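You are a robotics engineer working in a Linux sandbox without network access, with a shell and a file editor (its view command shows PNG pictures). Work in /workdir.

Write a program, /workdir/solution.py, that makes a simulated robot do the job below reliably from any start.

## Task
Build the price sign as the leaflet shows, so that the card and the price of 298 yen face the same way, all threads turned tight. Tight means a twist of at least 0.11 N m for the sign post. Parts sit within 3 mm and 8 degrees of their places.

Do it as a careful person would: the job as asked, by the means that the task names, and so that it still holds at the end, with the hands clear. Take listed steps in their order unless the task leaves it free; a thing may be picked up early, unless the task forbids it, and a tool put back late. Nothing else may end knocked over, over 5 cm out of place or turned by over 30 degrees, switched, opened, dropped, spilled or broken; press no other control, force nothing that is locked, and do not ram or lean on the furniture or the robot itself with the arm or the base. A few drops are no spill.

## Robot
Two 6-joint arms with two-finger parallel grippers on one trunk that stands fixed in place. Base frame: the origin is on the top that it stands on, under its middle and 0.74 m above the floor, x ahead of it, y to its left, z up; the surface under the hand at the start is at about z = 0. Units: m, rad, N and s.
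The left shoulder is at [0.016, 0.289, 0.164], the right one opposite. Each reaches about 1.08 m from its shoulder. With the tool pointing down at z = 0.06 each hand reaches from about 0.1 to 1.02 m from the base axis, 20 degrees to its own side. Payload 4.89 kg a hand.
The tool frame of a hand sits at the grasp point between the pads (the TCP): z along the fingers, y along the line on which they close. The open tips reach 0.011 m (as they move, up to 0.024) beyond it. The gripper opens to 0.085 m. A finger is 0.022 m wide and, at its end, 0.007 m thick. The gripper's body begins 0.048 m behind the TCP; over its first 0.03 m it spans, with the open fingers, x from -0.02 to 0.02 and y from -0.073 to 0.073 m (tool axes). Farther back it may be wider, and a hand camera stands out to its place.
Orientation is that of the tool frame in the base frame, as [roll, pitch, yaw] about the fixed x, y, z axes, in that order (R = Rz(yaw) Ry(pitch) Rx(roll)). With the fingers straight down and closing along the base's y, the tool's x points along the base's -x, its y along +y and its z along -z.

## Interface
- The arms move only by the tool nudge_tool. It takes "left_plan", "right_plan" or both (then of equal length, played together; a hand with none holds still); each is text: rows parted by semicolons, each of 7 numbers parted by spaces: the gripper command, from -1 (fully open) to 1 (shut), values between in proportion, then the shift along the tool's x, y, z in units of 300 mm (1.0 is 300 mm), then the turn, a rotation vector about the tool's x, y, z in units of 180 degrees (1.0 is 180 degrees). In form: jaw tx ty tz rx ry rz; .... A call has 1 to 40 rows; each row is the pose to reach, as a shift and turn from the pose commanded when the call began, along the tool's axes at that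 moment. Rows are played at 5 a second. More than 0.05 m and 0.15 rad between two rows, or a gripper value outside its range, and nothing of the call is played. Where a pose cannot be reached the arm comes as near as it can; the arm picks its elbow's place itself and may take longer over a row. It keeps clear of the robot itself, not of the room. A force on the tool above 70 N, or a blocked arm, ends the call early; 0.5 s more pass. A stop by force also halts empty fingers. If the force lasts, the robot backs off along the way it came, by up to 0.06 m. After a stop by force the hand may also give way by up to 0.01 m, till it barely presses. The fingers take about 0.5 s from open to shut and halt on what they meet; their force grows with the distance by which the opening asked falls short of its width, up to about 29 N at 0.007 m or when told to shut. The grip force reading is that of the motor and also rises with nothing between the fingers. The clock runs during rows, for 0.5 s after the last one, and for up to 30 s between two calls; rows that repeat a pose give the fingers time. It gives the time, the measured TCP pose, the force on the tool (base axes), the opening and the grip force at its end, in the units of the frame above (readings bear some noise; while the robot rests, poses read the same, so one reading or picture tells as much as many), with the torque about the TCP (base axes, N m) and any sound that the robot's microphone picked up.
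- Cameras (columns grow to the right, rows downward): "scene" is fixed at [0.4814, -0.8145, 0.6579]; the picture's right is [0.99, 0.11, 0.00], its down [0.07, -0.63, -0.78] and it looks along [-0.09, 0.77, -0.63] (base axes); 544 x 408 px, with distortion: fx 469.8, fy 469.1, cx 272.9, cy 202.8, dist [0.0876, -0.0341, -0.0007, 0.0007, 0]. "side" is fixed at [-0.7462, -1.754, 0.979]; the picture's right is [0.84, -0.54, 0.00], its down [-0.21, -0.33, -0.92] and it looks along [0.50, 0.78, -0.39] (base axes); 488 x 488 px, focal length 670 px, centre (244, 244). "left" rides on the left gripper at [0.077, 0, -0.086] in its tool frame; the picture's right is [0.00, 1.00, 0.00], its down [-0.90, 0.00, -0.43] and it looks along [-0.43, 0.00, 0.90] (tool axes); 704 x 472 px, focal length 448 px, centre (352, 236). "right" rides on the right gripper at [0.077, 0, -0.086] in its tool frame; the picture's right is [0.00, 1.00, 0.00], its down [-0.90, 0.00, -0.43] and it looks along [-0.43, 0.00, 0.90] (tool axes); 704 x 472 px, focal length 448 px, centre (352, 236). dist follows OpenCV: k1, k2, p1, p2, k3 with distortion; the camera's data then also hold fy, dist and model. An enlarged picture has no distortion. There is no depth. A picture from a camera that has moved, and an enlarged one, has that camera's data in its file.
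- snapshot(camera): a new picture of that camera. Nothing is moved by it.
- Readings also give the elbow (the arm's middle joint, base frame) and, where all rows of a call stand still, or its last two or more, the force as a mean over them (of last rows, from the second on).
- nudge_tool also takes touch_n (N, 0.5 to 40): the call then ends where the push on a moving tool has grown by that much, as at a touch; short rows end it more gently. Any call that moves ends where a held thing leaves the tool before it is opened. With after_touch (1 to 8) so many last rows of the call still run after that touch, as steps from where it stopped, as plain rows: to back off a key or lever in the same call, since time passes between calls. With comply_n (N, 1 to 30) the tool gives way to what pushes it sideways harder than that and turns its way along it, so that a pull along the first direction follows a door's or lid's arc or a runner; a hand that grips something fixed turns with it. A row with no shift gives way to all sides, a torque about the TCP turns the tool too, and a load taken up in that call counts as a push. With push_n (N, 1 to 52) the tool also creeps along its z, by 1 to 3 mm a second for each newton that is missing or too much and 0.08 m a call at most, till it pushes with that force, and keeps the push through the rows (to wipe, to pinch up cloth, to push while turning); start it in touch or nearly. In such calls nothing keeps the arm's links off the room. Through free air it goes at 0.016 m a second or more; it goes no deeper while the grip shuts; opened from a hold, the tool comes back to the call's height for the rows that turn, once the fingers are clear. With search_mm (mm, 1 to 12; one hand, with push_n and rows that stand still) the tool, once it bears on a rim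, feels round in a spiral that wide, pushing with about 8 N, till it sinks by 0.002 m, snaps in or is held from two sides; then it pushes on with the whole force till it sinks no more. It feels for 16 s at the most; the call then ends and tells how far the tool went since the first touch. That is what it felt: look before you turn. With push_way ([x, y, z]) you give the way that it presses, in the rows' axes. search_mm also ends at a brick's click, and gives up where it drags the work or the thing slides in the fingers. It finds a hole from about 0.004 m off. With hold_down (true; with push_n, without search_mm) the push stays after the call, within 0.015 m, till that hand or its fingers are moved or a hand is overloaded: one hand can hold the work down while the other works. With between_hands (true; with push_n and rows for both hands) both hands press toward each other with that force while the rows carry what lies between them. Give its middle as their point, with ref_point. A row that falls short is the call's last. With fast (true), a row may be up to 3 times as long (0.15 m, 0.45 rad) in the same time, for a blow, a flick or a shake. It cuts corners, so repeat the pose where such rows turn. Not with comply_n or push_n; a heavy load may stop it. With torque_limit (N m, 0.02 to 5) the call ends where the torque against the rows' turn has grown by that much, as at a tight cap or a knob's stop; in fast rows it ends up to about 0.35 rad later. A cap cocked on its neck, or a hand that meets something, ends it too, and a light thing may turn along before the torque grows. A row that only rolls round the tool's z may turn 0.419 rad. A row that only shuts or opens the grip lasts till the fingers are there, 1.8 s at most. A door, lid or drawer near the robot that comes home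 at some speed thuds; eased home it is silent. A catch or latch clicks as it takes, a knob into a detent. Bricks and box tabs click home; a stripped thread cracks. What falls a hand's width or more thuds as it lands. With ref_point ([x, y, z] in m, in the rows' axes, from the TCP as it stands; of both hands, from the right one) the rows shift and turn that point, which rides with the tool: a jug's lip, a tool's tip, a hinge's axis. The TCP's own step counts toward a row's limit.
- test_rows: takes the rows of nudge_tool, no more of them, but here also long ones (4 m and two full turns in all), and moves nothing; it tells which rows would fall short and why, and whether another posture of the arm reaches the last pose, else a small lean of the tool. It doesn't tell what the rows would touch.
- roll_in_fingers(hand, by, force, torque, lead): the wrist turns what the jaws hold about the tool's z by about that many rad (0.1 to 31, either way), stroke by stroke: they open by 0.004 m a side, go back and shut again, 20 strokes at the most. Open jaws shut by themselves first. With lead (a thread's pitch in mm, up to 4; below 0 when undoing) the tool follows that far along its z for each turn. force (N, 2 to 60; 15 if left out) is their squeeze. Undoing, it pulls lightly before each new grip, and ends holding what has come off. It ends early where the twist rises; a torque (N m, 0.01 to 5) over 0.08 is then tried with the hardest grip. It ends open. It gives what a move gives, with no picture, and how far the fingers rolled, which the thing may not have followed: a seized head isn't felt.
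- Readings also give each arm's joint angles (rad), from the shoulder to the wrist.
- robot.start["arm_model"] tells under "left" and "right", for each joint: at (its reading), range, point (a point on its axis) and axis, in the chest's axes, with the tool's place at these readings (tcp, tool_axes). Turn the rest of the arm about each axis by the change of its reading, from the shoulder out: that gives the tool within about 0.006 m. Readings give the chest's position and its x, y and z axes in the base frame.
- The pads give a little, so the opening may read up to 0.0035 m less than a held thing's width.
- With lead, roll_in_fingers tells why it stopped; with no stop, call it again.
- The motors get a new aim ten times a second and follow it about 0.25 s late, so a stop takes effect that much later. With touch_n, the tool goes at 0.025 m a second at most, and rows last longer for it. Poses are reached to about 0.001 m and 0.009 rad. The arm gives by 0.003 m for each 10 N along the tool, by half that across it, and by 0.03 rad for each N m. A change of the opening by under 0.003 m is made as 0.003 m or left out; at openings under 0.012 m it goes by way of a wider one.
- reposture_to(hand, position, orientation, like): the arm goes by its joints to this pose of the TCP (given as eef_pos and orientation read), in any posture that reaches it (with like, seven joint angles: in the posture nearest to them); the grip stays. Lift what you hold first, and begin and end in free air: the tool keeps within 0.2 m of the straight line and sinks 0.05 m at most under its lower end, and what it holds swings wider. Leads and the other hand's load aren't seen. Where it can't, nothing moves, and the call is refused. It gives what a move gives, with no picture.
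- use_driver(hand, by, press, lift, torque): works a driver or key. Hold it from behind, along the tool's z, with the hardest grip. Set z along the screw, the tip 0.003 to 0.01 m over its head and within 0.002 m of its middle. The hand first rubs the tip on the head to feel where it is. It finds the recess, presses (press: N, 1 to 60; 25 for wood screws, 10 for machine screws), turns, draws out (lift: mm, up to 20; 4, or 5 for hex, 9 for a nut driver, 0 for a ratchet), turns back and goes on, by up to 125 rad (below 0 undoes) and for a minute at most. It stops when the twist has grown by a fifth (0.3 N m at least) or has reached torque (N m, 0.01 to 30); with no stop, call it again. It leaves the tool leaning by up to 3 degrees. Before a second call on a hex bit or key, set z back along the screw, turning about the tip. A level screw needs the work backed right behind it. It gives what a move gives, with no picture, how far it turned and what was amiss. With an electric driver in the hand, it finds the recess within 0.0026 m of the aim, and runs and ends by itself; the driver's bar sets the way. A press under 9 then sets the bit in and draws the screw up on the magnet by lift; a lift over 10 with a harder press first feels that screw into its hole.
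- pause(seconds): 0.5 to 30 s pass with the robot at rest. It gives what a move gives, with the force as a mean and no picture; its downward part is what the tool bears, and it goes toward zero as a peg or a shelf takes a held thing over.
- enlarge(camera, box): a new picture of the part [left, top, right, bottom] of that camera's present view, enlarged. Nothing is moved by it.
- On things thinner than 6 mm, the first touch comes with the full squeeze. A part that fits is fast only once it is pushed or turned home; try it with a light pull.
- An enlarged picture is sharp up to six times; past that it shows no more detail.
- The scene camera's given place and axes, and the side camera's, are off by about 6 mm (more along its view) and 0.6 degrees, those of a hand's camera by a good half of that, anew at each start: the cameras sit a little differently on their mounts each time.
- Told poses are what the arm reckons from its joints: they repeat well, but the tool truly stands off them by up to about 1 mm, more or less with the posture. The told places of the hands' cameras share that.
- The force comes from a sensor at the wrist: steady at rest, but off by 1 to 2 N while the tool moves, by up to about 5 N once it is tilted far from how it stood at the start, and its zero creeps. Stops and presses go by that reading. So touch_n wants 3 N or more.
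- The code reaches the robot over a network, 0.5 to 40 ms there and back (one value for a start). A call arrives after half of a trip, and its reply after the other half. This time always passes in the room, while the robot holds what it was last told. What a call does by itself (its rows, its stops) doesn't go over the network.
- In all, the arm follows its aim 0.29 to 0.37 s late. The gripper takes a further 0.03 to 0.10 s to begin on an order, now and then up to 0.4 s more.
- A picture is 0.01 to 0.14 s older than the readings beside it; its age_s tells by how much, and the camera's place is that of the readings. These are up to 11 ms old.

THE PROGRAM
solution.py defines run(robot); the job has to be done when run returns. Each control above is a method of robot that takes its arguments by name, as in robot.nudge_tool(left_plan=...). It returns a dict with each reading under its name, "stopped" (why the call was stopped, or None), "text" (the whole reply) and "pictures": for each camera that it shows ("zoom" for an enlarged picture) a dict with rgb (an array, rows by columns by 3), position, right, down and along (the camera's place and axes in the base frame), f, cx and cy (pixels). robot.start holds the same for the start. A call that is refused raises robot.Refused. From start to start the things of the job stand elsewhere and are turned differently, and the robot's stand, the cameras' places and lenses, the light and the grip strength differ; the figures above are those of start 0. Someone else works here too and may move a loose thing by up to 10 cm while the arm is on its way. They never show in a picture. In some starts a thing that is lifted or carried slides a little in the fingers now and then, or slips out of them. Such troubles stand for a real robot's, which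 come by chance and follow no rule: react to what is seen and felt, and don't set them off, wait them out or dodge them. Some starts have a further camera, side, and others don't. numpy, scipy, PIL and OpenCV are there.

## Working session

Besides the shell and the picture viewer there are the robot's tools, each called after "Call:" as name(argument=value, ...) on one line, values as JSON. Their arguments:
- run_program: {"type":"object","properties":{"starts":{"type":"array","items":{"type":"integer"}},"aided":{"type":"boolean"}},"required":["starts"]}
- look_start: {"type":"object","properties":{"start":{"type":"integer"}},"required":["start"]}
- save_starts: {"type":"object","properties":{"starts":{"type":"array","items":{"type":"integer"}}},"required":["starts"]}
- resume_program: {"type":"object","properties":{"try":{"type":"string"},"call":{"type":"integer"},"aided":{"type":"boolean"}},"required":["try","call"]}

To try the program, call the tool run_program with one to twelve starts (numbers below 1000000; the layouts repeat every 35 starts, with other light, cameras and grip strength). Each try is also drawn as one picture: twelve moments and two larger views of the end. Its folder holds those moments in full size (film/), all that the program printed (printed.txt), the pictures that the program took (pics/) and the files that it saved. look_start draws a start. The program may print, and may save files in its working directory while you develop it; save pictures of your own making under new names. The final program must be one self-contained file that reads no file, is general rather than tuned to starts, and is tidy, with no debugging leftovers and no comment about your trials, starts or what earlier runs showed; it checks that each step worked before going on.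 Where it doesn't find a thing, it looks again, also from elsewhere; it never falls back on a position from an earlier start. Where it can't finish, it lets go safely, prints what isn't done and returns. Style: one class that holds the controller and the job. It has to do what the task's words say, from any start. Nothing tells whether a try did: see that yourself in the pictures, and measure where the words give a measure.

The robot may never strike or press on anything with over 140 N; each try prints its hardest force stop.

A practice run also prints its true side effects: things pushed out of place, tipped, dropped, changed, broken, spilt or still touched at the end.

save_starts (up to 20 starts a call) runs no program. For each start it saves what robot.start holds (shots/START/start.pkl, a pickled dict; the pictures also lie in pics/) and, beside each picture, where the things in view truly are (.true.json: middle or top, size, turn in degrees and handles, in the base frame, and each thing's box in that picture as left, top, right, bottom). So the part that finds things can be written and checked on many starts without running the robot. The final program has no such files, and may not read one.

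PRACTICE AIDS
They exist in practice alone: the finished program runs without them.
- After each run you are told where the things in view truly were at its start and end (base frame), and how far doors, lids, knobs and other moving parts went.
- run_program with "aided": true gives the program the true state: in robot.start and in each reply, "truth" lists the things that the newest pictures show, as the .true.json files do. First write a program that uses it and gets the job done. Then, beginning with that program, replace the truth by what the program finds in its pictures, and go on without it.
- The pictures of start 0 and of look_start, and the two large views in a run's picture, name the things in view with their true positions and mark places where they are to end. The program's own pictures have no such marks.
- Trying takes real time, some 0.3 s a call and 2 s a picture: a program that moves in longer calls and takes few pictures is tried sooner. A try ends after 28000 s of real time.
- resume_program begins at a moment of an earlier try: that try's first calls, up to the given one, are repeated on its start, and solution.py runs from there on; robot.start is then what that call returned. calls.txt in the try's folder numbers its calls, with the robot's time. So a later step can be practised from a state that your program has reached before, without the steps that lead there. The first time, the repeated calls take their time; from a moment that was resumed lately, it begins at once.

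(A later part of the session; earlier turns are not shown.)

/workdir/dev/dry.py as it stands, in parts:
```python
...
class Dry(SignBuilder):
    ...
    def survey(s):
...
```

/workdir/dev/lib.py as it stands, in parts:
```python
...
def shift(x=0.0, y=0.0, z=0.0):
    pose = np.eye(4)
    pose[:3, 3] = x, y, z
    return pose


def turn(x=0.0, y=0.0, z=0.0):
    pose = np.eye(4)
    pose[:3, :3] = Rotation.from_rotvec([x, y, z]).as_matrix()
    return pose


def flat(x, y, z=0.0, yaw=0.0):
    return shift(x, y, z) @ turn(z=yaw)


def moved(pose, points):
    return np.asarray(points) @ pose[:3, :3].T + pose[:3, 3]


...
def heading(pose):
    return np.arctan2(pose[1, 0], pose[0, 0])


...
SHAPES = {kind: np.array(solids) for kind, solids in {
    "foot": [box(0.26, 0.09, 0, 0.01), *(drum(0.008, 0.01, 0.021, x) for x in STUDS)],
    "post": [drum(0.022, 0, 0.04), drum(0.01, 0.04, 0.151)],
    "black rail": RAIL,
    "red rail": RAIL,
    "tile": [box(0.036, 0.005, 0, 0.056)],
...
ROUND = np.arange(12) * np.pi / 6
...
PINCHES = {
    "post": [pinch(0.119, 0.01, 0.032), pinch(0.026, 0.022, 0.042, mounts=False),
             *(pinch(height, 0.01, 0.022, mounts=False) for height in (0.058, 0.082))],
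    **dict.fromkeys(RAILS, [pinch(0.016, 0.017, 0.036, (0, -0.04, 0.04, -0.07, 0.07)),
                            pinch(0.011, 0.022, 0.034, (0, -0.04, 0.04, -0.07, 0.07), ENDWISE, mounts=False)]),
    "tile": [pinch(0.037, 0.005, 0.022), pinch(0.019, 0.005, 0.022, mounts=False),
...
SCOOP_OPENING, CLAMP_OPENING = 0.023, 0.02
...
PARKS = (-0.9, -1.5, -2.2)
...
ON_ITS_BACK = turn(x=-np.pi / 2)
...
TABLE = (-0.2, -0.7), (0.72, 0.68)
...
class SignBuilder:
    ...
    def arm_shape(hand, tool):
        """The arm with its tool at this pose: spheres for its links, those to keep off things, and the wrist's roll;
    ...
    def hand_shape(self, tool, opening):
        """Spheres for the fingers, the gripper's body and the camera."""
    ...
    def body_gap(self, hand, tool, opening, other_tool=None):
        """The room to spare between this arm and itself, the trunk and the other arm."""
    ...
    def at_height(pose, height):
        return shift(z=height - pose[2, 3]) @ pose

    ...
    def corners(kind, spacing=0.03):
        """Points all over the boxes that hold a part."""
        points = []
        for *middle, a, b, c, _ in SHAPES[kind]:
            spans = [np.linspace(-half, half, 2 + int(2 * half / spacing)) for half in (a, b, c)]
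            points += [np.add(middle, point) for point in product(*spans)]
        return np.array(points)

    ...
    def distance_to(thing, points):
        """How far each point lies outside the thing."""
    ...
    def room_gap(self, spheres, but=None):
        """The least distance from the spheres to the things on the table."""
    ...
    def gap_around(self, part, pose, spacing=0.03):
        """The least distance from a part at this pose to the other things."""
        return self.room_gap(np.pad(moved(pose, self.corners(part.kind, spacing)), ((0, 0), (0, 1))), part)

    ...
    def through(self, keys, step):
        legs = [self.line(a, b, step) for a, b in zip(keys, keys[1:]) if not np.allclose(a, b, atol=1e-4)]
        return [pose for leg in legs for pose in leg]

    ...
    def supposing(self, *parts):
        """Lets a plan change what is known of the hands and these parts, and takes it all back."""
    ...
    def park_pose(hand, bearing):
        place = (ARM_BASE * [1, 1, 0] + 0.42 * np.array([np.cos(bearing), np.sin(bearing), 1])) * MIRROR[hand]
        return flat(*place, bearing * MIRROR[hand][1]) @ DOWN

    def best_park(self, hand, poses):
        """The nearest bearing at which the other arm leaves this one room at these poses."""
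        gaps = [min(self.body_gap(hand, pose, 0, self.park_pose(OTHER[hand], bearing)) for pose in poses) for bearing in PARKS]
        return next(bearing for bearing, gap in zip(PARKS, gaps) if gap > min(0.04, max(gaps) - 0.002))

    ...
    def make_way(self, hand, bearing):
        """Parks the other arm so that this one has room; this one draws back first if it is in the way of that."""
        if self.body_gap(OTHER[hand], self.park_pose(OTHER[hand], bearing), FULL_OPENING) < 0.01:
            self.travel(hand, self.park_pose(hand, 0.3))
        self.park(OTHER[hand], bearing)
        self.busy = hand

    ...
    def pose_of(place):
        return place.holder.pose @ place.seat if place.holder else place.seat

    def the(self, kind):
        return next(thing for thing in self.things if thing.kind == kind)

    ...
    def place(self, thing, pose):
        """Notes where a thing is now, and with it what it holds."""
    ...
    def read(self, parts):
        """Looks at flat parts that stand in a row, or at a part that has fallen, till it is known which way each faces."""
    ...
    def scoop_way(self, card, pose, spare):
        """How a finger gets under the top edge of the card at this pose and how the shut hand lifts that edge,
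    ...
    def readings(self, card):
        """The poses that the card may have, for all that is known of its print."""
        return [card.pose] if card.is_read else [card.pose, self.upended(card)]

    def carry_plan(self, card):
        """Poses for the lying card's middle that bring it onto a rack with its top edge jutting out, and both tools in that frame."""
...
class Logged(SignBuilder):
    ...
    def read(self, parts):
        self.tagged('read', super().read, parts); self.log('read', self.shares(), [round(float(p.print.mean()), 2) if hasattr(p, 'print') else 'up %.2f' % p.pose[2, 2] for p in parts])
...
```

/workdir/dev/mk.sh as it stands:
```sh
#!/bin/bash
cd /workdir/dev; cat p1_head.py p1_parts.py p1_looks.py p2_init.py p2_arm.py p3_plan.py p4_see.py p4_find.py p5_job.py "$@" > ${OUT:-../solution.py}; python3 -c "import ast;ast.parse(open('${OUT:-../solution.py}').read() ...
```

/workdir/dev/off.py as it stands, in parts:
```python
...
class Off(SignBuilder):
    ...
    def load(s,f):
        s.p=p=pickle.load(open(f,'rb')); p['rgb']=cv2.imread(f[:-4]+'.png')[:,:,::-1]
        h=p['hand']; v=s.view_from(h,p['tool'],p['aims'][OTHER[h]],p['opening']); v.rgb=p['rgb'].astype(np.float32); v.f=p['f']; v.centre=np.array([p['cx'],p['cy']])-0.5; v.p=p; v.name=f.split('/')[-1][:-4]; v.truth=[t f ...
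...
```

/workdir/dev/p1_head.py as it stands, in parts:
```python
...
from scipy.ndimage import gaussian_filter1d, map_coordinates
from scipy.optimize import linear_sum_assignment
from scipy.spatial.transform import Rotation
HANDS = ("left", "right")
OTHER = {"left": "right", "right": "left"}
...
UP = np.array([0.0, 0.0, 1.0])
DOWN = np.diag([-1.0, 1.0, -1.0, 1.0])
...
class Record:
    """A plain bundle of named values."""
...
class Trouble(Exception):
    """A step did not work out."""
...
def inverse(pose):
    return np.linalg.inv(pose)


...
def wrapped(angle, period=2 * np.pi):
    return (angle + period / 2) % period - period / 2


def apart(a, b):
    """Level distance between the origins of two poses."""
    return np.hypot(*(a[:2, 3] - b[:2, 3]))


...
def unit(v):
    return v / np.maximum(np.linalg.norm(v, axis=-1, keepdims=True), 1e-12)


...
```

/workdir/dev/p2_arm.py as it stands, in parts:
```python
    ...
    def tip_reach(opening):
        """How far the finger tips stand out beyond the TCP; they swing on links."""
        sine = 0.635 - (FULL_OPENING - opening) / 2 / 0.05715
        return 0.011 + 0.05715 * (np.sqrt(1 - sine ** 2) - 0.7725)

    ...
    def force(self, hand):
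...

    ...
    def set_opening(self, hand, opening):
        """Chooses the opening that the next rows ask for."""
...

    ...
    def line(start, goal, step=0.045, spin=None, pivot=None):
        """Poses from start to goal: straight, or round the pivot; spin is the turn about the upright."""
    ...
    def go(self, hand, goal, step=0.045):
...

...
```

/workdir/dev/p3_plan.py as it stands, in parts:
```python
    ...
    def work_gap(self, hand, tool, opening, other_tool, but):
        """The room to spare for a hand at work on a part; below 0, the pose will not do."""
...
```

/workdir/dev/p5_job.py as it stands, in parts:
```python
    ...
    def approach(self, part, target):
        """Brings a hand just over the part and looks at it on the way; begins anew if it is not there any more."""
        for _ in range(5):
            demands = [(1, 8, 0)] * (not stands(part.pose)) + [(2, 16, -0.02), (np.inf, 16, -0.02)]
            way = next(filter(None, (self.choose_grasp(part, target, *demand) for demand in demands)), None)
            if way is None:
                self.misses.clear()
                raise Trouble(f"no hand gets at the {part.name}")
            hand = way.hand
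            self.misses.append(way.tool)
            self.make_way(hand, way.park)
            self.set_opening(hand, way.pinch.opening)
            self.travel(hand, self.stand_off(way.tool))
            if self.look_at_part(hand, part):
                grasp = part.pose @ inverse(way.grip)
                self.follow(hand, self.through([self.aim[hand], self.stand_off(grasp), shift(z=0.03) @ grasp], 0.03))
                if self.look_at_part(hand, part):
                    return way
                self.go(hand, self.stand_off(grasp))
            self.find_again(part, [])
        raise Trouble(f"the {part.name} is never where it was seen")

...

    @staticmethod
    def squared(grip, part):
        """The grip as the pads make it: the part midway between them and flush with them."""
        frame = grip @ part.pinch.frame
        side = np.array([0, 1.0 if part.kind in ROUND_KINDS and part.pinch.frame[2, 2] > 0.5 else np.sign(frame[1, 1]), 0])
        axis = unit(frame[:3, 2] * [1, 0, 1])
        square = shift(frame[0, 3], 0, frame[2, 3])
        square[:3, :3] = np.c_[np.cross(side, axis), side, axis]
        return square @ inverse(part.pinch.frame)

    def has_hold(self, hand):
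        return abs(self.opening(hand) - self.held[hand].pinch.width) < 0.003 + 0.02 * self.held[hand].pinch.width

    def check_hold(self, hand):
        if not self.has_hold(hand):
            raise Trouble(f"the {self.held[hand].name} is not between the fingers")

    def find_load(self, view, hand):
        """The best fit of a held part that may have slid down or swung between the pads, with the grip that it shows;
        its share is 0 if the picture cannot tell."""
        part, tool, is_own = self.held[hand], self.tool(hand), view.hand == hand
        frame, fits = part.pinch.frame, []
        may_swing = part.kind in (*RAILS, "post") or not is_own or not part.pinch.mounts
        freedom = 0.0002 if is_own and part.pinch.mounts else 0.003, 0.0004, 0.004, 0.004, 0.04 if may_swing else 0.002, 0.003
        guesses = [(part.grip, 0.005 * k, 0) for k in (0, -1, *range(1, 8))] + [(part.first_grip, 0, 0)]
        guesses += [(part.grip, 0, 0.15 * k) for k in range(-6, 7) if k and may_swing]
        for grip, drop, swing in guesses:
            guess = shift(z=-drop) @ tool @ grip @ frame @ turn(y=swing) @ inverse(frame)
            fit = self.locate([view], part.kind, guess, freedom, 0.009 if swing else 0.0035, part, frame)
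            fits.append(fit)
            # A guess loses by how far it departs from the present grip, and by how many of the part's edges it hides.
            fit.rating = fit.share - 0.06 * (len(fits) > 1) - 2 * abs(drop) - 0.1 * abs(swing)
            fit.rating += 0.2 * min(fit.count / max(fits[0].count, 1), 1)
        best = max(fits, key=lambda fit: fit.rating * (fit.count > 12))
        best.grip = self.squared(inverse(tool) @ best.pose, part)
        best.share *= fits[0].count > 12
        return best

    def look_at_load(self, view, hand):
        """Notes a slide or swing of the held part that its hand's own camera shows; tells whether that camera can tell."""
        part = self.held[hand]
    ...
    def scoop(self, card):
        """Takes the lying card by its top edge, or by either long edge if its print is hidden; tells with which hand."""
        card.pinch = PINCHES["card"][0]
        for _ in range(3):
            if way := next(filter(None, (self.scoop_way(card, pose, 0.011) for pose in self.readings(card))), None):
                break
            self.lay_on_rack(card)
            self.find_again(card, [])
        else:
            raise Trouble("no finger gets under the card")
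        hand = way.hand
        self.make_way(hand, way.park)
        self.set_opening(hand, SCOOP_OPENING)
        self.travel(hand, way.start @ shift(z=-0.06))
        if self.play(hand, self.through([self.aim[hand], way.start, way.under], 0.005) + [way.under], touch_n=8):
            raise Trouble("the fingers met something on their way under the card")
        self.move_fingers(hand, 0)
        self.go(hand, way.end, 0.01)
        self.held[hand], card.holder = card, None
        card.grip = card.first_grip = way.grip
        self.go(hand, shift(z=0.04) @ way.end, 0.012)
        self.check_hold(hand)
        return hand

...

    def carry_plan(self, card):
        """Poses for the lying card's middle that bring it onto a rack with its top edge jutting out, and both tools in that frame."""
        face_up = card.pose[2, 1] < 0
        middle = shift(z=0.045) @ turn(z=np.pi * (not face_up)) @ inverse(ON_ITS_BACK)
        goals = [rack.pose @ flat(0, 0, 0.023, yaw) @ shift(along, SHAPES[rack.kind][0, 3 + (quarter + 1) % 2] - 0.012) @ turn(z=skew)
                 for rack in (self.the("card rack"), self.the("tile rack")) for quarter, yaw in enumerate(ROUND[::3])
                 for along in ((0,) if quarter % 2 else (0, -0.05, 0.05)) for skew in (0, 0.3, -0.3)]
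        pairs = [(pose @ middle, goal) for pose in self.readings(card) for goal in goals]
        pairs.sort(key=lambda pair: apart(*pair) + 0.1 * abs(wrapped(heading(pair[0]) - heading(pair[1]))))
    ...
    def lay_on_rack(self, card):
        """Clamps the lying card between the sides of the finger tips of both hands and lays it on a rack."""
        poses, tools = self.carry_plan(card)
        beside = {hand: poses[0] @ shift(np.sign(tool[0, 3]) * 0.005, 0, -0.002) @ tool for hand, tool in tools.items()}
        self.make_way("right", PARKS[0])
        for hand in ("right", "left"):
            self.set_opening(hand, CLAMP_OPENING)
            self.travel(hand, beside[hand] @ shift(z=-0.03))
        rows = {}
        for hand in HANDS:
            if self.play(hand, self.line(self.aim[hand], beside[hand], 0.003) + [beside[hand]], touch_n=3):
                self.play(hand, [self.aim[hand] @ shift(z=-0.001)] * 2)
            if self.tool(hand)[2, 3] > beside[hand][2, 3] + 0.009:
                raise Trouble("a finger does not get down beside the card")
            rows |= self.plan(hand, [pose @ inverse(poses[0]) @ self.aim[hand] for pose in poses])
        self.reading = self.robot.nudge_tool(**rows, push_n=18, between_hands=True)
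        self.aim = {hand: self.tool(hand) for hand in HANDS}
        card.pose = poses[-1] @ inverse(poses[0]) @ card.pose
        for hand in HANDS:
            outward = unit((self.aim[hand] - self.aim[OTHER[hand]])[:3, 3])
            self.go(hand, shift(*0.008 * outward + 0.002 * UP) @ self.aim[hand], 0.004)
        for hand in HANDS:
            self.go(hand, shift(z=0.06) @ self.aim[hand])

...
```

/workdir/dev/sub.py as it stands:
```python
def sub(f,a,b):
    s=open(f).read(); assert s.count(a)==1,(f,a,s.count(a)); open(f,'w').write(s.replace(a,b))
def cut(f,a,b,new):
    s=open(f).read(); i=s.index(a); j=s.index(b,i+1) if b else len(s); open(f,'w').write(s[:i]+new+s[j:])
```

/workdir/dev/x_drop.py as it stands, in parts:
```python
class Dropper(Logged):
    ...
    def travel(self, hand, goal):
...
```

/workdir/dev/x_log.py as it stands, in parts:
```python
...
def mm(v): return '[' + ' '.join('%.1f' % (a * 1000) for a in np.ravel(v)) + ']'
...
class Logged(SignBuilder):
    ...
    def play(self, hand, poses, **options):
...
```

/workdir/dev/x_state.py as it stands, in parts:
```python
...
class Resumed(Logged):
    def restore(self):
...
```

```bash
cd /workdir/dev; OUT=lib.py ./mk.sh x_log.py; cat > t70.py <<'E'
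import sys,time,pickle
from dry import *
from scipy.optimize import linprog
def at_card(st):
    d=Dry(st); d.survey()
    for s in d.steps: s.holder=d.sign
    for s in d.steps[:-2]:
        s.part=next(t for t in d.things if t.name==s.name and all(t is not o.part for o in d.steps))
        s.part.holder=d.sign; d.place(s.part,d.pose_of(s)); s.is_done=True
    c=d.the('card'); c.holder=None; c.pinch=PINCHES['card'][0]
    return d,c
def ground(d,c,P):
    h=np.zeros(len(P))
    for t in d.things:
        if t is c: continue
        for z in (0.01,0.012,0.02,0.05,0.06,0.14):
            h=np.where(d.distance_to(t,np.c_[P,np.full(len(P),z-0.0005)])<0,np.maximum(h,z),h)
    return h
def settle(d,c,x,y,yaw,face_up):
    uv=np.array(list(product(np.linspace(-.085,.085,35),np.linspace(-.045,.045,19))))
    h=ground(d,c,moved(flat(x,y,0,yaw),np.c_[uv,0*uv[:,0]])[:,:2])
    r=linprog([1,0,0],-np.c_[np.ones(len(uv)),uv],-h,bounds=[(None,None)]*3).x
    if h.max()>0.03: return None
    mid=flat(x,y,r[0]+0.002,yaw)@turn(x=np.arctan(r[2]),y=-np.arctan(r[1]))
    return mid@turn(x=-np.pi/2)@turn(z=np.pi*(not face_up))@shift(z=-0.045)
def falls(st,n):
    d,c=at_card(st); rng=np.random.default_rng(st); a,b=c.pose.copy(),d.sign.pose; out=[]
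    while len(out)<n:
        t=rng.uniform(0,1); p=a[:2,3]*(1-t)+b[:2,3]*t+rng.normal(size=2)*0.05; up=rng.random()<.5
        pose=settle(d,c,*p,heading(a)+rng.normal()*0.4+np.pi*(rng.random()<.5),up)
        if pose is not None: out.append(pose)
    return d,c,out
def verdict(d,c):
    if any(d.scoop_way(c,p,0.011) for p in d.readings(c)): return 'S'
    try: d.carry_plan(c); return 'C'
    except Trouble: return 'X'
if __name__=='__main__':
    res=[]
    for st in map(int,sys.argv[2:]):
        d,c,F=falls(st,3)
        for pose in F:
            c.pose=pose; c.is_read=pose[2,1]<0; t=time.time(); v=verdict(d,c); res.append((st,pose,v))
            print(st,v,moved(pose,[0,0,.045]).round(3),'%.0f %.0fs'%(np.degrees(heading(pose)),time.time()-t),flush=True)
    pickle.dump(res,open(sys.argv[1],'wb'))
E
export OMP_NUM_THREADS=1; (timeout 560 python3 t70.py f0.pkl $(seq 0 2 34) > f0.txt 2>&1 &) ; timeout 560 python3 t70.py f1.pkl $(seq 1 2 33) > f1.txt 2>&1; sleep 15; cat f0.txt f1.txt | awk '{c[$2]++} END{for(k in c) print k,c[k]}'; grep -h X f0.txt f1.txt | head -50; tail -2 f0.txt
```

```text
C 52
S 11
X 42
0 X [0.385 0.01  0.009] 76 6s
4 X [0.374 0.326 0.022] -114 4s
4 X [0.46  0.319 0.013] -141 2s
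6 X [0.382 0.384 0.022] -100 3s
8 X [0.478 0.148 0.022] 128 2s
8 X [0.477 0.16  0.022] 68 2s
8 X [0.424 0.041 0.017] 84 4s
10 X [0.376 0.158 0.002] 82 3s
12 X [0.466 0.263 0.02 ] 114 2s
14 X [0.387 0.303 0.022] 67 2s
14 X [0.346 0.24  0.022] -70 5s
16 X [0.405 0.147 0.016] -82 5s
18 X [0.434 0.176 0.022] -138 2s
20 X [0.366 0.273 0.022] 74 2s
20 X [0.249 0.077 0.002] 78 2s
24 X [0.43  0.135 0.008] 92 3s
24 X [0.544 0.235 0.022] 33 3s
26 X [0.274 0.219 0.02 ] 112 5s
26 X [0.444 0.264 0.02 ] 89 3s
28 X [0.522 0.139 0.002] 47 5s
28 X [0.48  0.086 0.008] 45 2s
30 X [0.41  0.244 0.021] 55 2s
34 X [0.337 0.533 0.016] 128 3s
1 X [0.431 0.275 0.013] 89 2s
3 X [0.236 0.246 0.022] -160 2s
5 X [0.542 0.226 0.022] -85 5s
7 X [0.537 0.372 0.018] 129 2s
7 X [0.396 0.323 0.017] 87 4s
13 X [0.491 0.276 0.021] 100 3s
15 X [0.441 0.108 0.008] 119 2s
17 X [0.525 0.361 0.021] 115 2s
19 X [0.426 0.183 0.009] 101 2s
23 X [0.439 0.388 0.022] 102 2s
25 X [0.447 0.134 0.022] 54 2s
25 X [0.406 0.125 0.022] -135 2s
27 X [0.441 0.106 0.008] -38 2s
27 X [0.578 0.213 0.021] -68 5s
29 X [0.426 0.265 0.022] 121 2s
29 X [0.249 0.018 0.002] 103 2s
33 X [0.431 0.195 0.018] -87 6s
33 X [0.499 0.187 0.022] 129 6s
33 X [0.523 0.265 0.02 ] 153 3s
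34 C [0.353 0.331 0.022] -50 0s
34 C [0.431 0.326 0.022] -42 0s
```

```bash
cd /workdir/dev; cat > t71.py <<'E'
from t70 import *
import base64
d,c=at_card(29)
d.place(d.sign,flat(0.3595,0.011,0,-np.pi/2))
d.place(d.the('card rack'),flat(0.429,0.287,0,np.radians(-59)))
c.pose=flat(0.35,0.236,0.018,np.radians(-68))@turn(y=0.079)@turn(x=np.radians(78))@shift(z=-0.045); c.is_read=False
print(c.pose.round(3),d.the('tile rack').pose[:2,3],verdict(d,c))
strip = lambda t: {k: (vars(x) if k == 'pinch' and x else getattr(x, 'name', 1) if isinstance(x, Record) else x) for k, x in vars(t).items() if k != 'first'}
p=dict(mounts=d.mounts,greys=d.greys,busy='right',things=[strip(t) for t in d.things])
if __name__=='__main__': open('x_blob.py','w').write('STATES = %r\n'%{936.9:base64.b64encode(pickle.dumps(p)).decode()})
E
python3 t71.py; cat > x_slide.py <<'E'
def run(robot):
    b = Resumed(robot); b.restore(); h = 'right'; card = b.the('card'); o = 0.05
    def spy(tag):
        s = robot.snapshot(camera=h); T = {t['name']: t for t in s['truth']}
        s2 = robot.snapshot(camera='scene'); T.update({t['name']: t for t in s2['truth']})
        cv2.imwrite('s_%s.png' % tag, s['pictures'][h]['rgb'][:, :, ::-1].astype(np.uint8))
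        print(tag, 'tool', mm(b.tool(h)[:3, 3]), 'F', b.force(h).round(1), [(n[:5], T[n]['centre'], T[n]['yaw'], T[n]['tilt']) for n in ('croquette card', 'tile rack') if n in T], (b.reading['stopped'] or '')[:60])
    mid = moved(card.pose, [0, 0, 0.045]); b.set_opening(h, o)
    tools = [flat(*mid + [0, 0, b.tip_reach(o)], heading(card.pose) + a) @ DOWN for a in (np.pi / 2, -np.pi / 2)]
    tool = max(tools, key=lambda t: b.work_gap(h, t, o, None, card))
    b.travel(h, shift(z=0.04) @ tool); spy('over')
    b.play(h, b.line(b.aim[h], shift(z=-0.01) @ tool, 0.003), touch_n=3); spy('touch')
    top = unit(card.pose[:3, 2] * [1, 1, 0])
    for tag, move, spin in (('a', 0.04 * top, 0), ('b', 0 * top, -0.35), ('c', 0.06 * top, 0), ('d', 0.06 * top, 0), ('e', 0 * top, 0.4), ('f', np.array([0, -0.05, 0]), 0)):
        goal = shift(*b.aim[h][:3, 3] + move) @ turn(z=spin) @ shift(*-b.aim[h][:3, 3]) @ b.aim[h]
        if b.work_gap(h, goal, o, None, card) < -0.02: print(tag, 'gap', b.work_gap(h, goal, o, None, card))
        b.play(h, [b.aim[h]] * 3 + b.line(b.aim[h], goal, 0.004) + [goal], push_n=4); b.aim[h] = b.tool(h); spy(tag)
    b.go(h, shift(z=0.05) @ b.aim[h]); spy('up')
E
./mk.sh x_log.py x_blob.py x_state.py x_slide.py; tail -8 x_log.py | cut -c1-200; cat x_drop.py | cut -c1-200; sed -n '41,$p' x_card.py | cut -c1-200
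```

```text
[[ 0.373  0.222 -0.901  0.391]
 [-0.924  0.006 -0.382  0.253]
 [-0.079  0.975  0.207  0.009]
 [ 0.     0.     0.     1.   ]] [0.308 0.31 ] X
    def put_down(self, h): self.log('  PUTDOWN'); super().put_down(h)
def run(robot):
    b = Logged(robot); show = print
    globals()['print'] = lambda *a, **k: show(*a, **k) if k else b.log('TROUBLE' if 'is built' not in a[0] else 'BUILT', *a)
    try: b.build(); b.log('DONE cpu %.0f' % time.process_time())
    except Exception:
        b.log('FAIL', traceback.format_exc().splitlines()[-1], [l.split(', in ')[-1] + l.split('line')[1].split(',')[0] for l in traceback.format_exc().splitlines() if ', in ' in l])
        robot.pause(seconds=1); b.tag = 'fail'; b.picture(b.busy)
class Dropper(Logged):
    todo = (); armed = False; first = 2
    def survey(self):
        super().survey(); seed = int(self.things[1].pose[0, 3] * 1e6); self.rng = np.random.default_rng(seed)
        self.todo = [str(self.rng.choice(x)) for x in (['post', 'post', 'black rail'], ['tile 2', 'tile 9'], ['tile 8', 'tile yen'], ['tube', 'red rail', 'tube'], ['cap', 'flag', 'flag'])]
    def take(self, part, target):
        out = super().take(part, target)
        if part.name in self.todo: self.todo.remove(part.name); self.armed = True
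        return out
    def travel(self, hand, goal):
        if not (self.armed and self.held[hand]): return super().travel(hand, goal)
        self.armed = False; poses = self.way_to(hand, goal); k = int(self.rng.integers(min(self.first, len(poses) - 3), min(14, len(poses) - 2))); part = self.held[hand]
        back = inverse(self.aim[hand]); self.set_opening(hand, part.pinch.width + 0.01)
        rows = [[1.0 if i < k else self.jaw[hand], *(back @ p)[:3, 3] / 0.3, *rotation_vector(back @ p) / np.pi] for i, p in enumerate(poses[:k + 2])]
        reply = self.robot.nudge_tool(**{hand + '_plan': '; '.join(' '.join('%.6f' % v for v in r) for r in rows)})
        self.aim[hand] = poses[k + 1]; self.keep_reading(hand, reply); self.play(hand, [self.aim[hand]] * 2)
        raise Trouble('DROPPED row %d from %.2f' % (k, part.pose[2, 3]))
Logged = Dropper
        for hand in HANDS: self.park(hand)
Logged = Cards
```

Call:
resume_program(try="054_start449", call=365, aided=true)

```text
start 449: the program ran to its end; ended at 971 s after 27 calls; force stops 0; side effects: none; picture: runs/057_start449/film.png
truly, at the start (base frame, m): spacer tube middle [0.145, -0.175, 0.026], turned -44.0 degrees; red end cap middle [0.198, -0.311, 0.013], turned -62.0 degrees; spacer tube middle [0.279, -0.266, 0.026], turned 6.0 degrees; red end cap middle [0.234, -0.378, 0.013], turned -24.0 degrees; black price rail middle [0.243, 0.103, 0.011], turned 89.0 degrees; red card rail middle [0.169, 0.033, 0.011], turned 93.0 degrees; yen tile middle [0.306, 0.41, 0.034], turned -89.0 degrees; eight tile middle [0.308, 0.31, 0.034], turned -89.0 degrees; two tile middle [0.309, 0.26, 0.034], turned -89.0 degrees; nine tile middle [0.31, 0.21, 0.034], turned -89.0 degrees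; croquette card middle [0.427, 0.286, 0.051], turned -60.0 degrees; orange offer flag middle [0.395, -0.52, 0.033], turned -115.0 degrees; sign post middle [0.373, -0.206, 0.088], turned 104.0 degrees; sign post middle [0.392, -0.284, 0.088], turned 104.0 degrees; price sign leaflet middle [0.637, -0.187, 0.133], turned -83.0 degrees; peg block middle [0.382, -0.245, 0.012], turned -76.0 degrees
truly, at the end (base frame, m): spacer tube middle [0.36, 0.116, 0.098], turned -44.0 degrees; red end cap middle [0.36, 0.116, 0.159], turned -63.0 degrees; spacer tube middle [0.359, -0.094, 0.098], turned 7.0 degrees; red end cap middle [0.359, -0.095, 0.159], turned 10.0 degrees; black price rail middle [0.359, 0.011, 0.061], turned 90.0 degrees; red card rail middle [0.359, 0.011, 0.135], turned 90.0 degrees; yen tile middle [0.359, -0.053, 0.084], turned -90.0 degrees; eight tile middle [0.36, -0.01, 0.084], turned -90.0 degrees; two tile middle [0.36, 0.076, 0.084], turned -90.0 degrees; nine tile middle [0.36, 0.033, 0.084], turned -90.0 degrees; croquette card middle [0.232, 0.137, 0.002], turned -89.0 degrees; orange offer flag middle [0.395, -0.52, 0.033], turned -115.0 degrees; sign post middle [0.36, 0.116, 0.086], turned 104.0 degrees; sign post middle [0.359, -0.094, 0.086], turned 89.0 degrees; sign foot middle [0.36, 0.011, 0.011], turned -90.0 degrees; tile rack middle [0.307, 0.31, 0.01], turned -89.0 degrees
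over tool [349.3 235.6 78.5] F [-0.3 -0.3  0. ] [('croqu', [0.35, 0.236, 0.018], -68.0, 78), ('tile ', [0.307, 0.31, 0.01], -89.0, 0)] 
touch tool [348.7 236.2 45.2] F [ 0.5 -0.6  1.2] [('croqu', [0.35, 0.236, 0.018], -68.0, 78), ('tile ', [0.307, 0.31, 0.01], -89.0, 0)] stopped in row 15 (right hand): the force on the tool change
a tool [312.8 220.6 44.8] F [1.9 0.7 3.6] [('croqu', [0.315, 0.221, 0.022], -67.0, 90), ('tile ', [0.307, 0.31, 0.01], -89.0, 0)] 
b tool [312.6 220.6 44.8] F [ 0.1 -0.1  4.3] [('croqu', [0.313, 0.219, 0.022], -83.0, 90), ('tile ', [0.307, 0.31, 0.01], -89.0, 0)] 
c tool [256.8 197.5 40.0] F [ 0.1 -0.1  5. ] [('croqu', [0.259, 0.198, 0.014], -89.0, 106), ('tile ', [0.307, 0.31, 0.01], -89.0, 0)] 
d tool [202.2 173.8 24.8] F [1.2 0.6 3.7] [('croqu', [0.232, 0.187, 0.002], -90.0, 90), ('tile ', [0.307, 0.31, 0.01], -89.0, 0)] 
e tool [201.0 173.8 24.6] F [-0.3 -0.3  4.5] [('croqu', [0.232, 0.188, 0.002], -89.0, 90), ('tile ', [0.307, 0.31, 0.01], -89.0, 0)] 
f tool [201.4 124.1 24.8] F [-0.7  1.7  4. ] [('croqu', [0.232, 0.138, 0.002], -89.0, 90), ('tile ', [0.307, 0.31, 0.01], -89.0, 0)] 
up tool [201.7 123.5 73.0] F [ 0.  -0.1 -0.7] [('croqu', [0.232, 0.137, 0.002], -89.0, 90), ('tile ', [0.307, 0.31, 0.01], -89.0, 0)]
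```

```bash
cd /workdir/dev; mkdir -p bak/v3; cp p*.py bak/v3/; grep -n "ON_ITS_BACK" p*.py | cut -c1-170; python3 - <<'E'
s=open('p5_job.py').read()
a=s.index('    def carry_plan(self, card):'); b=s.index('        beside = {hand: poses[0]')
new='''    @staticmethod
    def middle_of(card):
        """A frame in the middle of the lying card, with z up and its top edge toward y."""
        return shift(z=0.045) @ turn(z=np.pi * (card.pose[2, 1] > 0)) @ inverse(ON_ITS_BACK)

    def has_room_for_two(self, card, pose, tools):
        """Tells whether both hands can stand as these tools do in the frame of the pose."""
        for hand, tool in tools.items():
            alone, paired = (self.body_gap(hand, pose @ tool, CLAMP_OPENING, other)
                             for other in (self.park_pose(OTHER[hand], PARKS[-1]), pose @ tools[OTHER[hand]]))
            if alone < -0.008 or paired < -0.035 or self.room_gap(
                    np.vstack([self.hand_shape(pose @ tool, CLAMP_OPENING), self.arm_shape(hand, pose @ tool).bulk]), card) < -0.003:
                return False
        return True

    @staticmethod
    def clamps():
        """The ways in which the two tools can stand at the lying card's ends, in the frame of its middle."""
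        return [{hand: turn(z=end + side) @ flat(-0.096, 0, SignBuilder.tip_reach(CLAMP_OPENING) - 0.002, yaw) @ DOWN
                 for hand, side, yaw in zip(HANDS, (0, np.pi), yaws)} for *yaws, end in product((0, np.pi), repeat=3)]

    def carry_plan(self, card):
        """Poses for the lying card's middle that bring it onto a rack with its top edge jutting out, and both tools; or None."""
        middle = self.middle_of(card)
        goals = [rack.pose @ flat(0, 0, 0.023, yaw) @ shift(along, SHAPES[rack.kind][0, 3 + (quarter + 1) % 2] - 0.012) @ turn(z=skew)
                 for rack in (self.the("card rack"), self.the("tile rack")) for quarter, yaw in enumerate(ROUND[::3])
                 for along in ((0,) if quarter % 2 else (0, -0.05, 0.05)) for skew in (0, 0.3, -0.3)]
        pairs = [(pose @ middle, goal) for pose in self.readings(card) for goal in goals]
        pairs.sort(key=lambda pair: apart(*pair) + 0.1 * abs(wrapped(heading(pair[0]) - heading(pair[1]))))

        def is_clear(pose, tools, gap):
            return self.gap_around(card, pose @ inverse(middle)) > gap and self.has_room_for_two(card, pose, tools)
        for start, goal in pairs:
            if not is_clear(shift(z=0.004) @ goal, {}, 0.003) or not self.scoop_way(card, goal @ inverse(middle), 0.018):
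                continue
            for tools in self.clamps():
                for height in (0.06, 0.1, 0.2) if is_clear(start, tools, -1) and is_clear(goal, tools, -1) else ():
                    keys = [start, self.at_height(start, height), self.at_height(goal, height), goal]
                    if all(is_clear(pose, tools, 0.015) for pose in self.line(*keys[1:3], 0.03)):
                        for step in np.arange(0.006, 0.036, 0.002):
                            if len(poses := self.through(keys, step)) < 35:
                                return [start] * 5 + poses + [goal], tools
        return None

    def slid_poses(self, card):
        """The poses that the lying card settles in as it is slid straight any way, till it would run against something."""
        middle, poses = self.middle_of(card), []
        start = flat(*(card.pose @ middle)[:2, 3], 0, heading(card.pose @ middle))
        ground = np.vstack([moved(inverse(start) @ thing.pose, self.corners(thing.kind, 0.01)) for thing in self.things if thing is not card])
        ground = ground[(ground[:, 2] > 0.008) & (ground[:, 2] < 0.065)]
        half = np.array([0.083, 0.043])
        table = np.array([(*half * corner, 0) for corner in product((-1, 1), repeat=2)])
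        for angle in np.arange(16) * np.pi / 8:
            plane = None
            for far in np.arange(0, 0.25, 0.005):
                step = moved(turn(z=angle), [far, 0, 0])
                under = np.vstack([table, (ground - step)[(np.abs(ground - step)[:, :2] < half).all(1)]])
                places, heights = np.c_[np.ones(len(under)), under[:, :2]], under[:, 2]
                spot = moved(start, step)[:2]
                if far and (heights - places @ plane).max() > 0.003 or (np.clip(spot, *TABLE) != spot).any():
                    break
                # Pressed in its middle, the card sinks to the lowest plane that lies over all that is under it.
                plane = linprog([1, 0, 0], -places, -heights, bounds=(None, None)).x
                poses.append(start @ shift(*step + (plane[0] + 0.002) * UP) @ turn(plane[2], -plane[1]) @ inverse(middle))
        return sorted(poses[::3], key=lambda pose: apart(pose @ middle, start))

    def slides(self, card):
        """The ways in which a hand can slide the lying card, the shortest first."""
        middle = self.middle_of(card)
        start = card.pose @ middle
        tools = [shift(*start[:3, 3]) @ turn(z=yaw) @ turn(y=tilt) @ DOWN @ shift(z=-self.tip_reach(CLAMP_OPENING) - 0.012)
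                 for tilt in (0, -0.5) for yaw in ROUND]
        ways = [Record(hand=hand, tool=tool, park=self.best_park(hand, [tool])) for tool in tools for hand in HANDS]

        def has_room(way, goal):
            return all(self.work_gap(way.hand, tool, CLAMP_OPENING, self.park_pose(OTHER[way.hand], way.park), card) > 0.002
                       for tool in self.line(goal, way.tool, 0.04) + [goal])
        ways = [way for way in ways if has_room(way, way.tool @ shift(z=-0.06))]
        for pose in self.slid_poses(card):
            step = (pose @ middle - start)[:3, 3]
            if np.hypot(*step[:2]) > 0.012 and (way := next((way for way in ways if has_room(way, shift(*step) @ way.tool)), None)):
                yield Record(**vars(way), step=step[:2], pose=pose)

    def choose_slide(self, card):
        """The shortest slide after which a finger gets under the card, or else both hands can lift it."""
        slides, middle = list(self.slides(card)), self.middle_of(card)
        with self.supposing(card):
            for way in slides:
                card.pose = way.pose
                if any(self.scoop_way(card, pose, 0.018) for pose in self.readings(card)):
                    return way
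            roomy = (way for way in slides if any(self.has_room_for_two(card, way.pose @ middle, tools) for tools in self.clamps()))
            for way in islice(roomy, 2, 20, 3):
                card.pose = way.pose
                if self.carry_plan(card):
                    return way
        raise Trouble("there is no room to pick the card up")

    def slide(self, card):
        """Presses lightly on the lying card and slides it to where it can be picked up."""
        way = self.choose_slide(card)
        hand = way.hand
        self.make_way(hand, way.park)
        self.set_opening(hand, CLAMP_OPENING)
        self.travel(hand, way.tool @ shift(z=-0.03))
        if not self.play(hand, self.through([self.aim[hand], way.tool, shift(z=-0.02) @ way.tool], 0.003), touch_n=3):
            raise Trouble("the fingers do not meet the card")
        poses = self.line(self.aim[hand], shift(*way.step) @ self.aim[hand], 0.0025)
        self.play(hand, [self.aim[hand]] * 3 + poses, push_n=5, push_way=(-UP @ self.aim[hand][:3, :3]).tolist())
        self.aim[hand], card.pose = self.tool(hand), way.pose
        self.go(hand, shift(z=0.02) @ self.aim[hand] @ shift(z=-0.04), 0.02)

    def lay_on_rack(self, card, poses, tools):
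        """Clamps the lying card between the sides of the finger tips of both hands and lays it on a rack."""
'''
s=s[:a]+new+s[b:]
s=s.replace('''        for _ in range(3):
            if way := next(filter(None, (self.scoop_way(card, pose, 0.011) for pose in self.readings(card))), None):
                break
            self.lay_on_rack(card)
''','''        for _ in range(5):
            if way := next(filter(None, (self.scoop_way(card, pose, 0.011) for pose in self.readings(card))), None):
                break
            if plan := self.carry_plan(card):
                self.lay_on_rack(card, *plan)
            else:
                self.slide(card)
''')
open('p5_job.py','w').write(s)
from sub import sub
sub('p1_head.py','import linear_sum_assignment','import linear_sum_assignment, linprog')
E
grep -n "^TABLE" p*.py; OUT=lib.py ./mk.sh x_log.py; cat > t72.py <<'E'
from t70 import *
def verdict(d,c):
    if any(d.scoop_way(c,p,0.011) for p in d.readings(c)): return 'S'
    return 'C' if d.carry_plan(c) else 'X'
if __name__=='__main__':
  for k,(st,pose,v) in enumerate(pickle.load(open(sys.argv[1],'rb'))):
    if v!='X': continue
    d,c=at_card(st); c.pose=pose; c.is_read=pose[2,1]<0; t=time.time()
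    try: w=d.choose_slide(c); t=time.time()-t; c.pose=w.pose; r='%s %s %s'%(verdict(d,c),w.hand,w.step.round(3))
    except Trouble: t=time.time()-t; r='NONE %d/%d'%(len(list(d.slides(c))),len(d.slid_poses(c)))
    print(st,r,'k%d'%k,moved(pose,[0,0,.045]).round(3),'%.0f %.0fs'%(np.degrees(heading(pose)),t),flush=True)
E
export OMP_NUM_THREADS=1; (timeout 550 python3 t72.py f0.pkl > g0.txt 2>&1 &) ; timeout 550 python3 t72.py f1.pkl > g1.txt 2>&1; sleep 20; cat g0.txt g1.txt
```

```text
p1_looks.py:67:ON_ITS_BACK = turn(x=-np.pi / 2)
p1_looks.py:69:          **dict.fromkeys(RAILS, resting("red rail", ON_ITS_BACK, turn(y=0.15))),
p1_looks.py:70:          "card": resting("card", *(turn(*slope) @ ON_ITS_BACK for slope in ((0, 0), (0.24, 0), (0, 0.13), (0.65, 0), (1.15, 0)))),
p1_looks.py:71:          "flag": resting("flag", turn(x=-0.14) @ ON_ITS_BACK, turn(y=1.33)),
p1_looks.py:72:          "tile": resting("tile", *(turn(*slope) @ ON_ITS_BACK
p5_job.py:197:        middle = shift(z=0.045) @ turn(z=np.pi * (not face_up)) @ inverse(ON_ITS_BACK)
p1_looks.py:95:TABLE = (-0.2, -0.7), (0.72, 0.68)
0 C left [ 0.004 -0.025] k2 [0.385 0.01  0.009] 76 6s
4 S left [0.029 0.027] k6 [0.374 0.326 0.022] -114 3s
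4 S left [0.018 0.159] k8 [0.46  0.319 0.013] -141 7s
6 S left [-0.011 -0.059] k11 [0.382 0.384 0.022] -100 4s
8 NONE 96/121 k12 [0.478 0.148 0.022] 128 23s
8 NONE 121/139 k13 [0.477 0.16  0.022] 68 21s
8 C left [ 0.014 -0.048] k14 [0.424 0.041 0.017] 84 1s
10 C left [0.02  0.034] k16 [0.376 0.158 0.002] 82 3s
12 NONE 188/207 k18 [0.466 0.263 0.02 ] 114 26s
14 NONE 170/190 k22 [0.387 0.303 0.022] 67 20s
14 S left [0.014 0.005] k23 [0.346 0.24  0.022] -70 3s
16 S left [ 0.068 -0.018] k25 [0.405 0.147 0.016] -82 11s
18 C left [ 0.06  -0.003] k27 [0.434 0.176 0.022] -138 8s
20 NONE 105/127 k31 [0.366 0.273 0.022] 74 18s
20 NONE 122/143 k32 [0.249 0.077 0.002] 78 20s
24 NONE 39/55 k37 [0.43  0.135 0.008] 92 19s
24 S left [-0.015  0.003] k38 [0.544 0.235 0.022] 33 3s
26 S left [0.011 0.01 ] k39 [0.274 0.219 0.02 ] 112 4s
26 S left [-0.001 -0.045] k40 [0.444 0.264 0.02 ] 89 7s
28 C left [0.014 0.015] k43 [0.522 0.139 0.002] 47 9s
28 C left [ 0.056 -0.023] k44 [0.48  0.086 0.008] 45 9s
30 S left [0.137 0.197] k47 [0.41  0.244 0.021] 55 8s
34 S left [ 0.028 -0.036] k51 [0.337 0.533 0.016] 128 3s
1 NONE 124/151 k2 [0.431 0.275 0.013] 89 22s
3 S left [-0.036 -0.077] k4 [0.236 0.246 0.022] -160 7s
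5 S left [0.013 0.007] k7 [0.542 0.226 0.022] -85 3s
7 NONE 181/198 k9 [0.537 0.372 0.018] 129 26s
7 S left [0.113 0.04 ] k10 [0.396 0.323 0.017] 87 4s
13 NONE 183/200 k19 [0.491 0.276 0.021] 100 27s
15 C left [0.041 0.051] k21 [0.441 0.108 0.008] 119 8s
17 NONE 181/207 k26 [0.525 0.361 0.021] 115 27s
19 NONE 65/77 k29 [0.426 0.183 0.009] 101 20s
23 NONE 170/188 k33 [0.439 0.388 0.022] 102 22s
25 S left [-0.012 -0.054] k36 [0.447 0.134 0.022] 54 5s
25 S left [-0.035 -0.   ] k38 [0.406 0.125 0.022] -135 4s
27 C left [-0.024  0.019] k39 [0.441 0.106 0.008] -38 1s
27 S left [-0.014 -0.006] k40 [0.578 0.213 0.021] -68 3s
29 S left [-0.123 -0.019] k42 [0.426 0.265 0.022] 121 8s
29 NONE 119/143 k44 [0.249 0.018 0.002] 103 19s
33 S left [0.023 0.066] k48 [0.431 0.195 0.018] -87 6s
33 S left [0.016 0.013] k49 [0.499 0.187 0.022] 129 4s
33 C left [-0.014 -0.027] k50 [0.523 0.265 0.02 ] 153 15s
```

```bash
cd /workdir/dev; python3 - <<'E'
s=open('p5_job.py').read()
a=s.index('    def carry_plan(self, card):'); b=s.index('    def slid_poses')
new='''    def rack_rests(self, card):
        """The poses for the lying card's middle on a rack with its top edge jutting out, and those of them that suit a finger."""
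        back = inverse(self.middle_of(card))
        rests = [rack.pose @ flat(0, 0, 0.023, yaw) @ shift(along, SHAPES[rack.kind][0, 3 + (quarter + 1) % 2] - 0.012) @ turn(z=skew)
                 for rack in (self.the("card rack"), self.the("tile rack")) for quarter, yaw in enumerate(ROUND[::3])
                 for along in ((0,) if quarter % 2 else (0, -0.05, 0.05)) for skew in (0, 0.3, -0.3, 0.6, -0.6)]
        rests = [rest for rest in rests if self.gap_around(card, shift(z=0.004) @ rest @ back) > 0.003]
        return rests, [rest for rest in rests if self.scoop_way(card, rest @ back, 0.018)]

    def carry_plan(self, card, rests, goals):
        """Poses for the lying card's middle that bring it to a goal, or else to a rest that is turned more like one,
        and both tools; or None."""
        def turn_left(pose, ends=goals):
            return min((abs(wrapped(heading(pose) - heading(end))) for end in ends), default=0)
        middle = self.middle_of(card)
        starts = [pose @ middle for pose in self.readings(card)]
        pairs = sorted(product(starts, goals), key=lambda pair: apart(*pair) + 0.1 * turn_left(pair[0], pair[1:]))
        pairs += [(starts[0], rest) for rest in sorted(rests, key=turn_left) if turn_left(rest) < min(map(turn_left, starts)) - 0.4]
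        for (start, goal), tools in product(pairs, self.clamps()):
            for height in (0.06, 0.1, 0.2) if all(self.has_room_for_two(card, end, tools) for end in (start, goal)) else ():
                keys = [start, self.at_height(start, height), self.at_height(goal, height), goal]
                if all(self.gap_around(card, pose @ inverse(middle)) > 0.015 and self.has_room_for_two(card, pose, tools)
                       for pose in self.line(*keys[1:3], 0.03)):
                    for step in np.arange(0.006, 0.036, 0.002):
                        if len(poses := self.through(keys, step)) < 35:
                            return [start] * 5 + poses + [goal], tools
        return None

'''
s=s[:a]+new+s[b:]
s=s.replace("if plan := self.carry_plan(card):","if plan := self.carry_plan(card, *self.rack_rests(card)):")
s=s.replace("slides, middle = list(self.slides(card)), self.middle_of(card)","slides, middle, rests = list(self.slides(card)), self.middle_of(card), self.rack_rests(card)")
s=s.replace("if self.carry_plan(card):","if self.carry_plan(card, *rests):")
open('p5_job.py','w').write(s)
E
OUT=lib.py ./mk.sh x_log.py; cat > t72.py <<'E'
from t70 import *
def chain_of(d,c):
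    out=''
    for _ in range(6):
        if any(d.scoop_way(c,p,0.011) for p in d.readings(c)): return out+'S'
        R=d.rack_rests(c)
        if p:=d.carry_plan(c,*R):
            out+='C(%.0f)'%np.degrees(wrapped(heading(p[0][-1])-heading(p[0][0]))); c.pose=p[0][-1]@inverse(p[0][0])@c.pose; continue
        try: w=d.choose_slide(c); c.pose=w.pose; out+='D(%.0f)'%(1000*np.hypot(*w.step))
        except Trouble: return out+' NONE goals %d/%d %s'%(len(R[1]),len(R[0]),sorted({int(np.degrees(heading(g))) for g in R[1]}))
    return out+' LOOP'
if __name__=='__main__':
  for k,(st,pose,v) in enumerate(pickle.load(open(sys.argv[1],'rb'))):
    if v not in sys.argv[2]: continue
    d,c=at_card(st); c.pose=pose; c.is_read=pose[2,1]<0; t=time.time(); r=chain_of(d,c)
    print(st,r,*(['k%d'%k,moved(pose,[0,0,.045]).round(3),'up' if c.is_read else 'down','%.0f'%np.degrees(heading(pose))] if ' ' in r else []),'%.0fs'%(time.time()-t),end='\n' if ' ' in r else '; ',flush=True)
E
export OMP_NUM_THREADS=1; (timeout 560 python3 t72.py f0.pkl X > g0.txt 2>&1 &) ; timeout 560 python3 t72.py f1.pkl X > g1.txt 2>&1; while pgrep -f t72.py >/dev/null; do sleep 3; done; cat g0.txt g1.txt
```

```text
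0 D(25)C(10)S 17s; 4 D(40)S 10s; 4 D(160)S 14s; 6 D(60)S 10s; 8  NONE goals 26/57 [-116, -104, -99, -87, -82, -70, -64, -52, -47, -35, -14, -9, 2, 7, 19, 98, 132] k12 [0.478 0.148 0.022] up 128 20s
8 C(30)D(15)S 16s; 8 D(50)C(-8)S 10s; 10 D(40)C(0)S 14s; 12  NONE goals 26/72 [-158, -137, -120, -103, -85, -68, -50, -47, -30, -13, -12, 4, 21, 129, 150] k18 [0.466 0.263 0.02 ] up 114 24s
14  NONE goals 25/68 [-178, -124, -107, -89, -72, -55, -34, -17, -15, 0, 17, 74, 109, 147, 164] k22 [0.387 0.303 0.022] up 67 16s
14 D(15)S 9s; 16 D(70)S 17s; 18 D(60)C(38)S 15s; 20 D(45)C(-33)D(100)S 25s; 20 C(-37)D(100)S 14s; 24 C(23) NONE goals 32/71 [-121, -116, -104, -99, -87, -81, -69, -64, -52, -43, -26, -14, -9, 2, 8, 20, 25, 127] k37 [0.43  0.135 0.008] up 92 31s
24 D(15)S 11s; 26 D(15)S 12s; 26 D(45)S 14s; 28 D(20)C(8)S 20s; 28 D(60)C(-8)S 19s; 30 D(240)S 15s; 34 D(45)S 9s; 1 C(-35)S 3s; 3 D(85)S 13s; 5 D(15)S 9s; 7 D(20)C(-45) NONE goals 25/72 [-96, -80, -79, -62, -45, -44, -27, -7, -6, 9, 10, 27] k9 [0.537 0.372 0.018] up 129 49s
7 D(120)S 10s; 13  NONE goals 28/72 [-106, -100, -89, -82, -72, -65, -54, -37, -27, -16, -10, 0, 7, 17, 114, 135, 152, 169] k19 [0.491 0.276 0.021] up 100 24s
15 D(65)C(8)S 15s; 17 D(15)C(11)S 21s; 19 D(20)C(32) NONE goals 35/72 [-171, -115, -101, -98, -84, -81, -66, -63, -49, -46, -32, -25, -8, 5, 8, 22, 26, 40, 43, 133, 171] k29 [0.426 0.183 0.009] up 101 42s
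23 C(83)S 4s; 25 D(55)S 11s; 25 D(35)S 11s; 27 D(30)C(-3)S 11s; 27 D(15)S 11s; 29 C(54)S 3s; 29 C(73)S 3s; 33 D(70)S 15s; 33 D(20)S 13s; 33 D(30)C(38)S 27s; 
```

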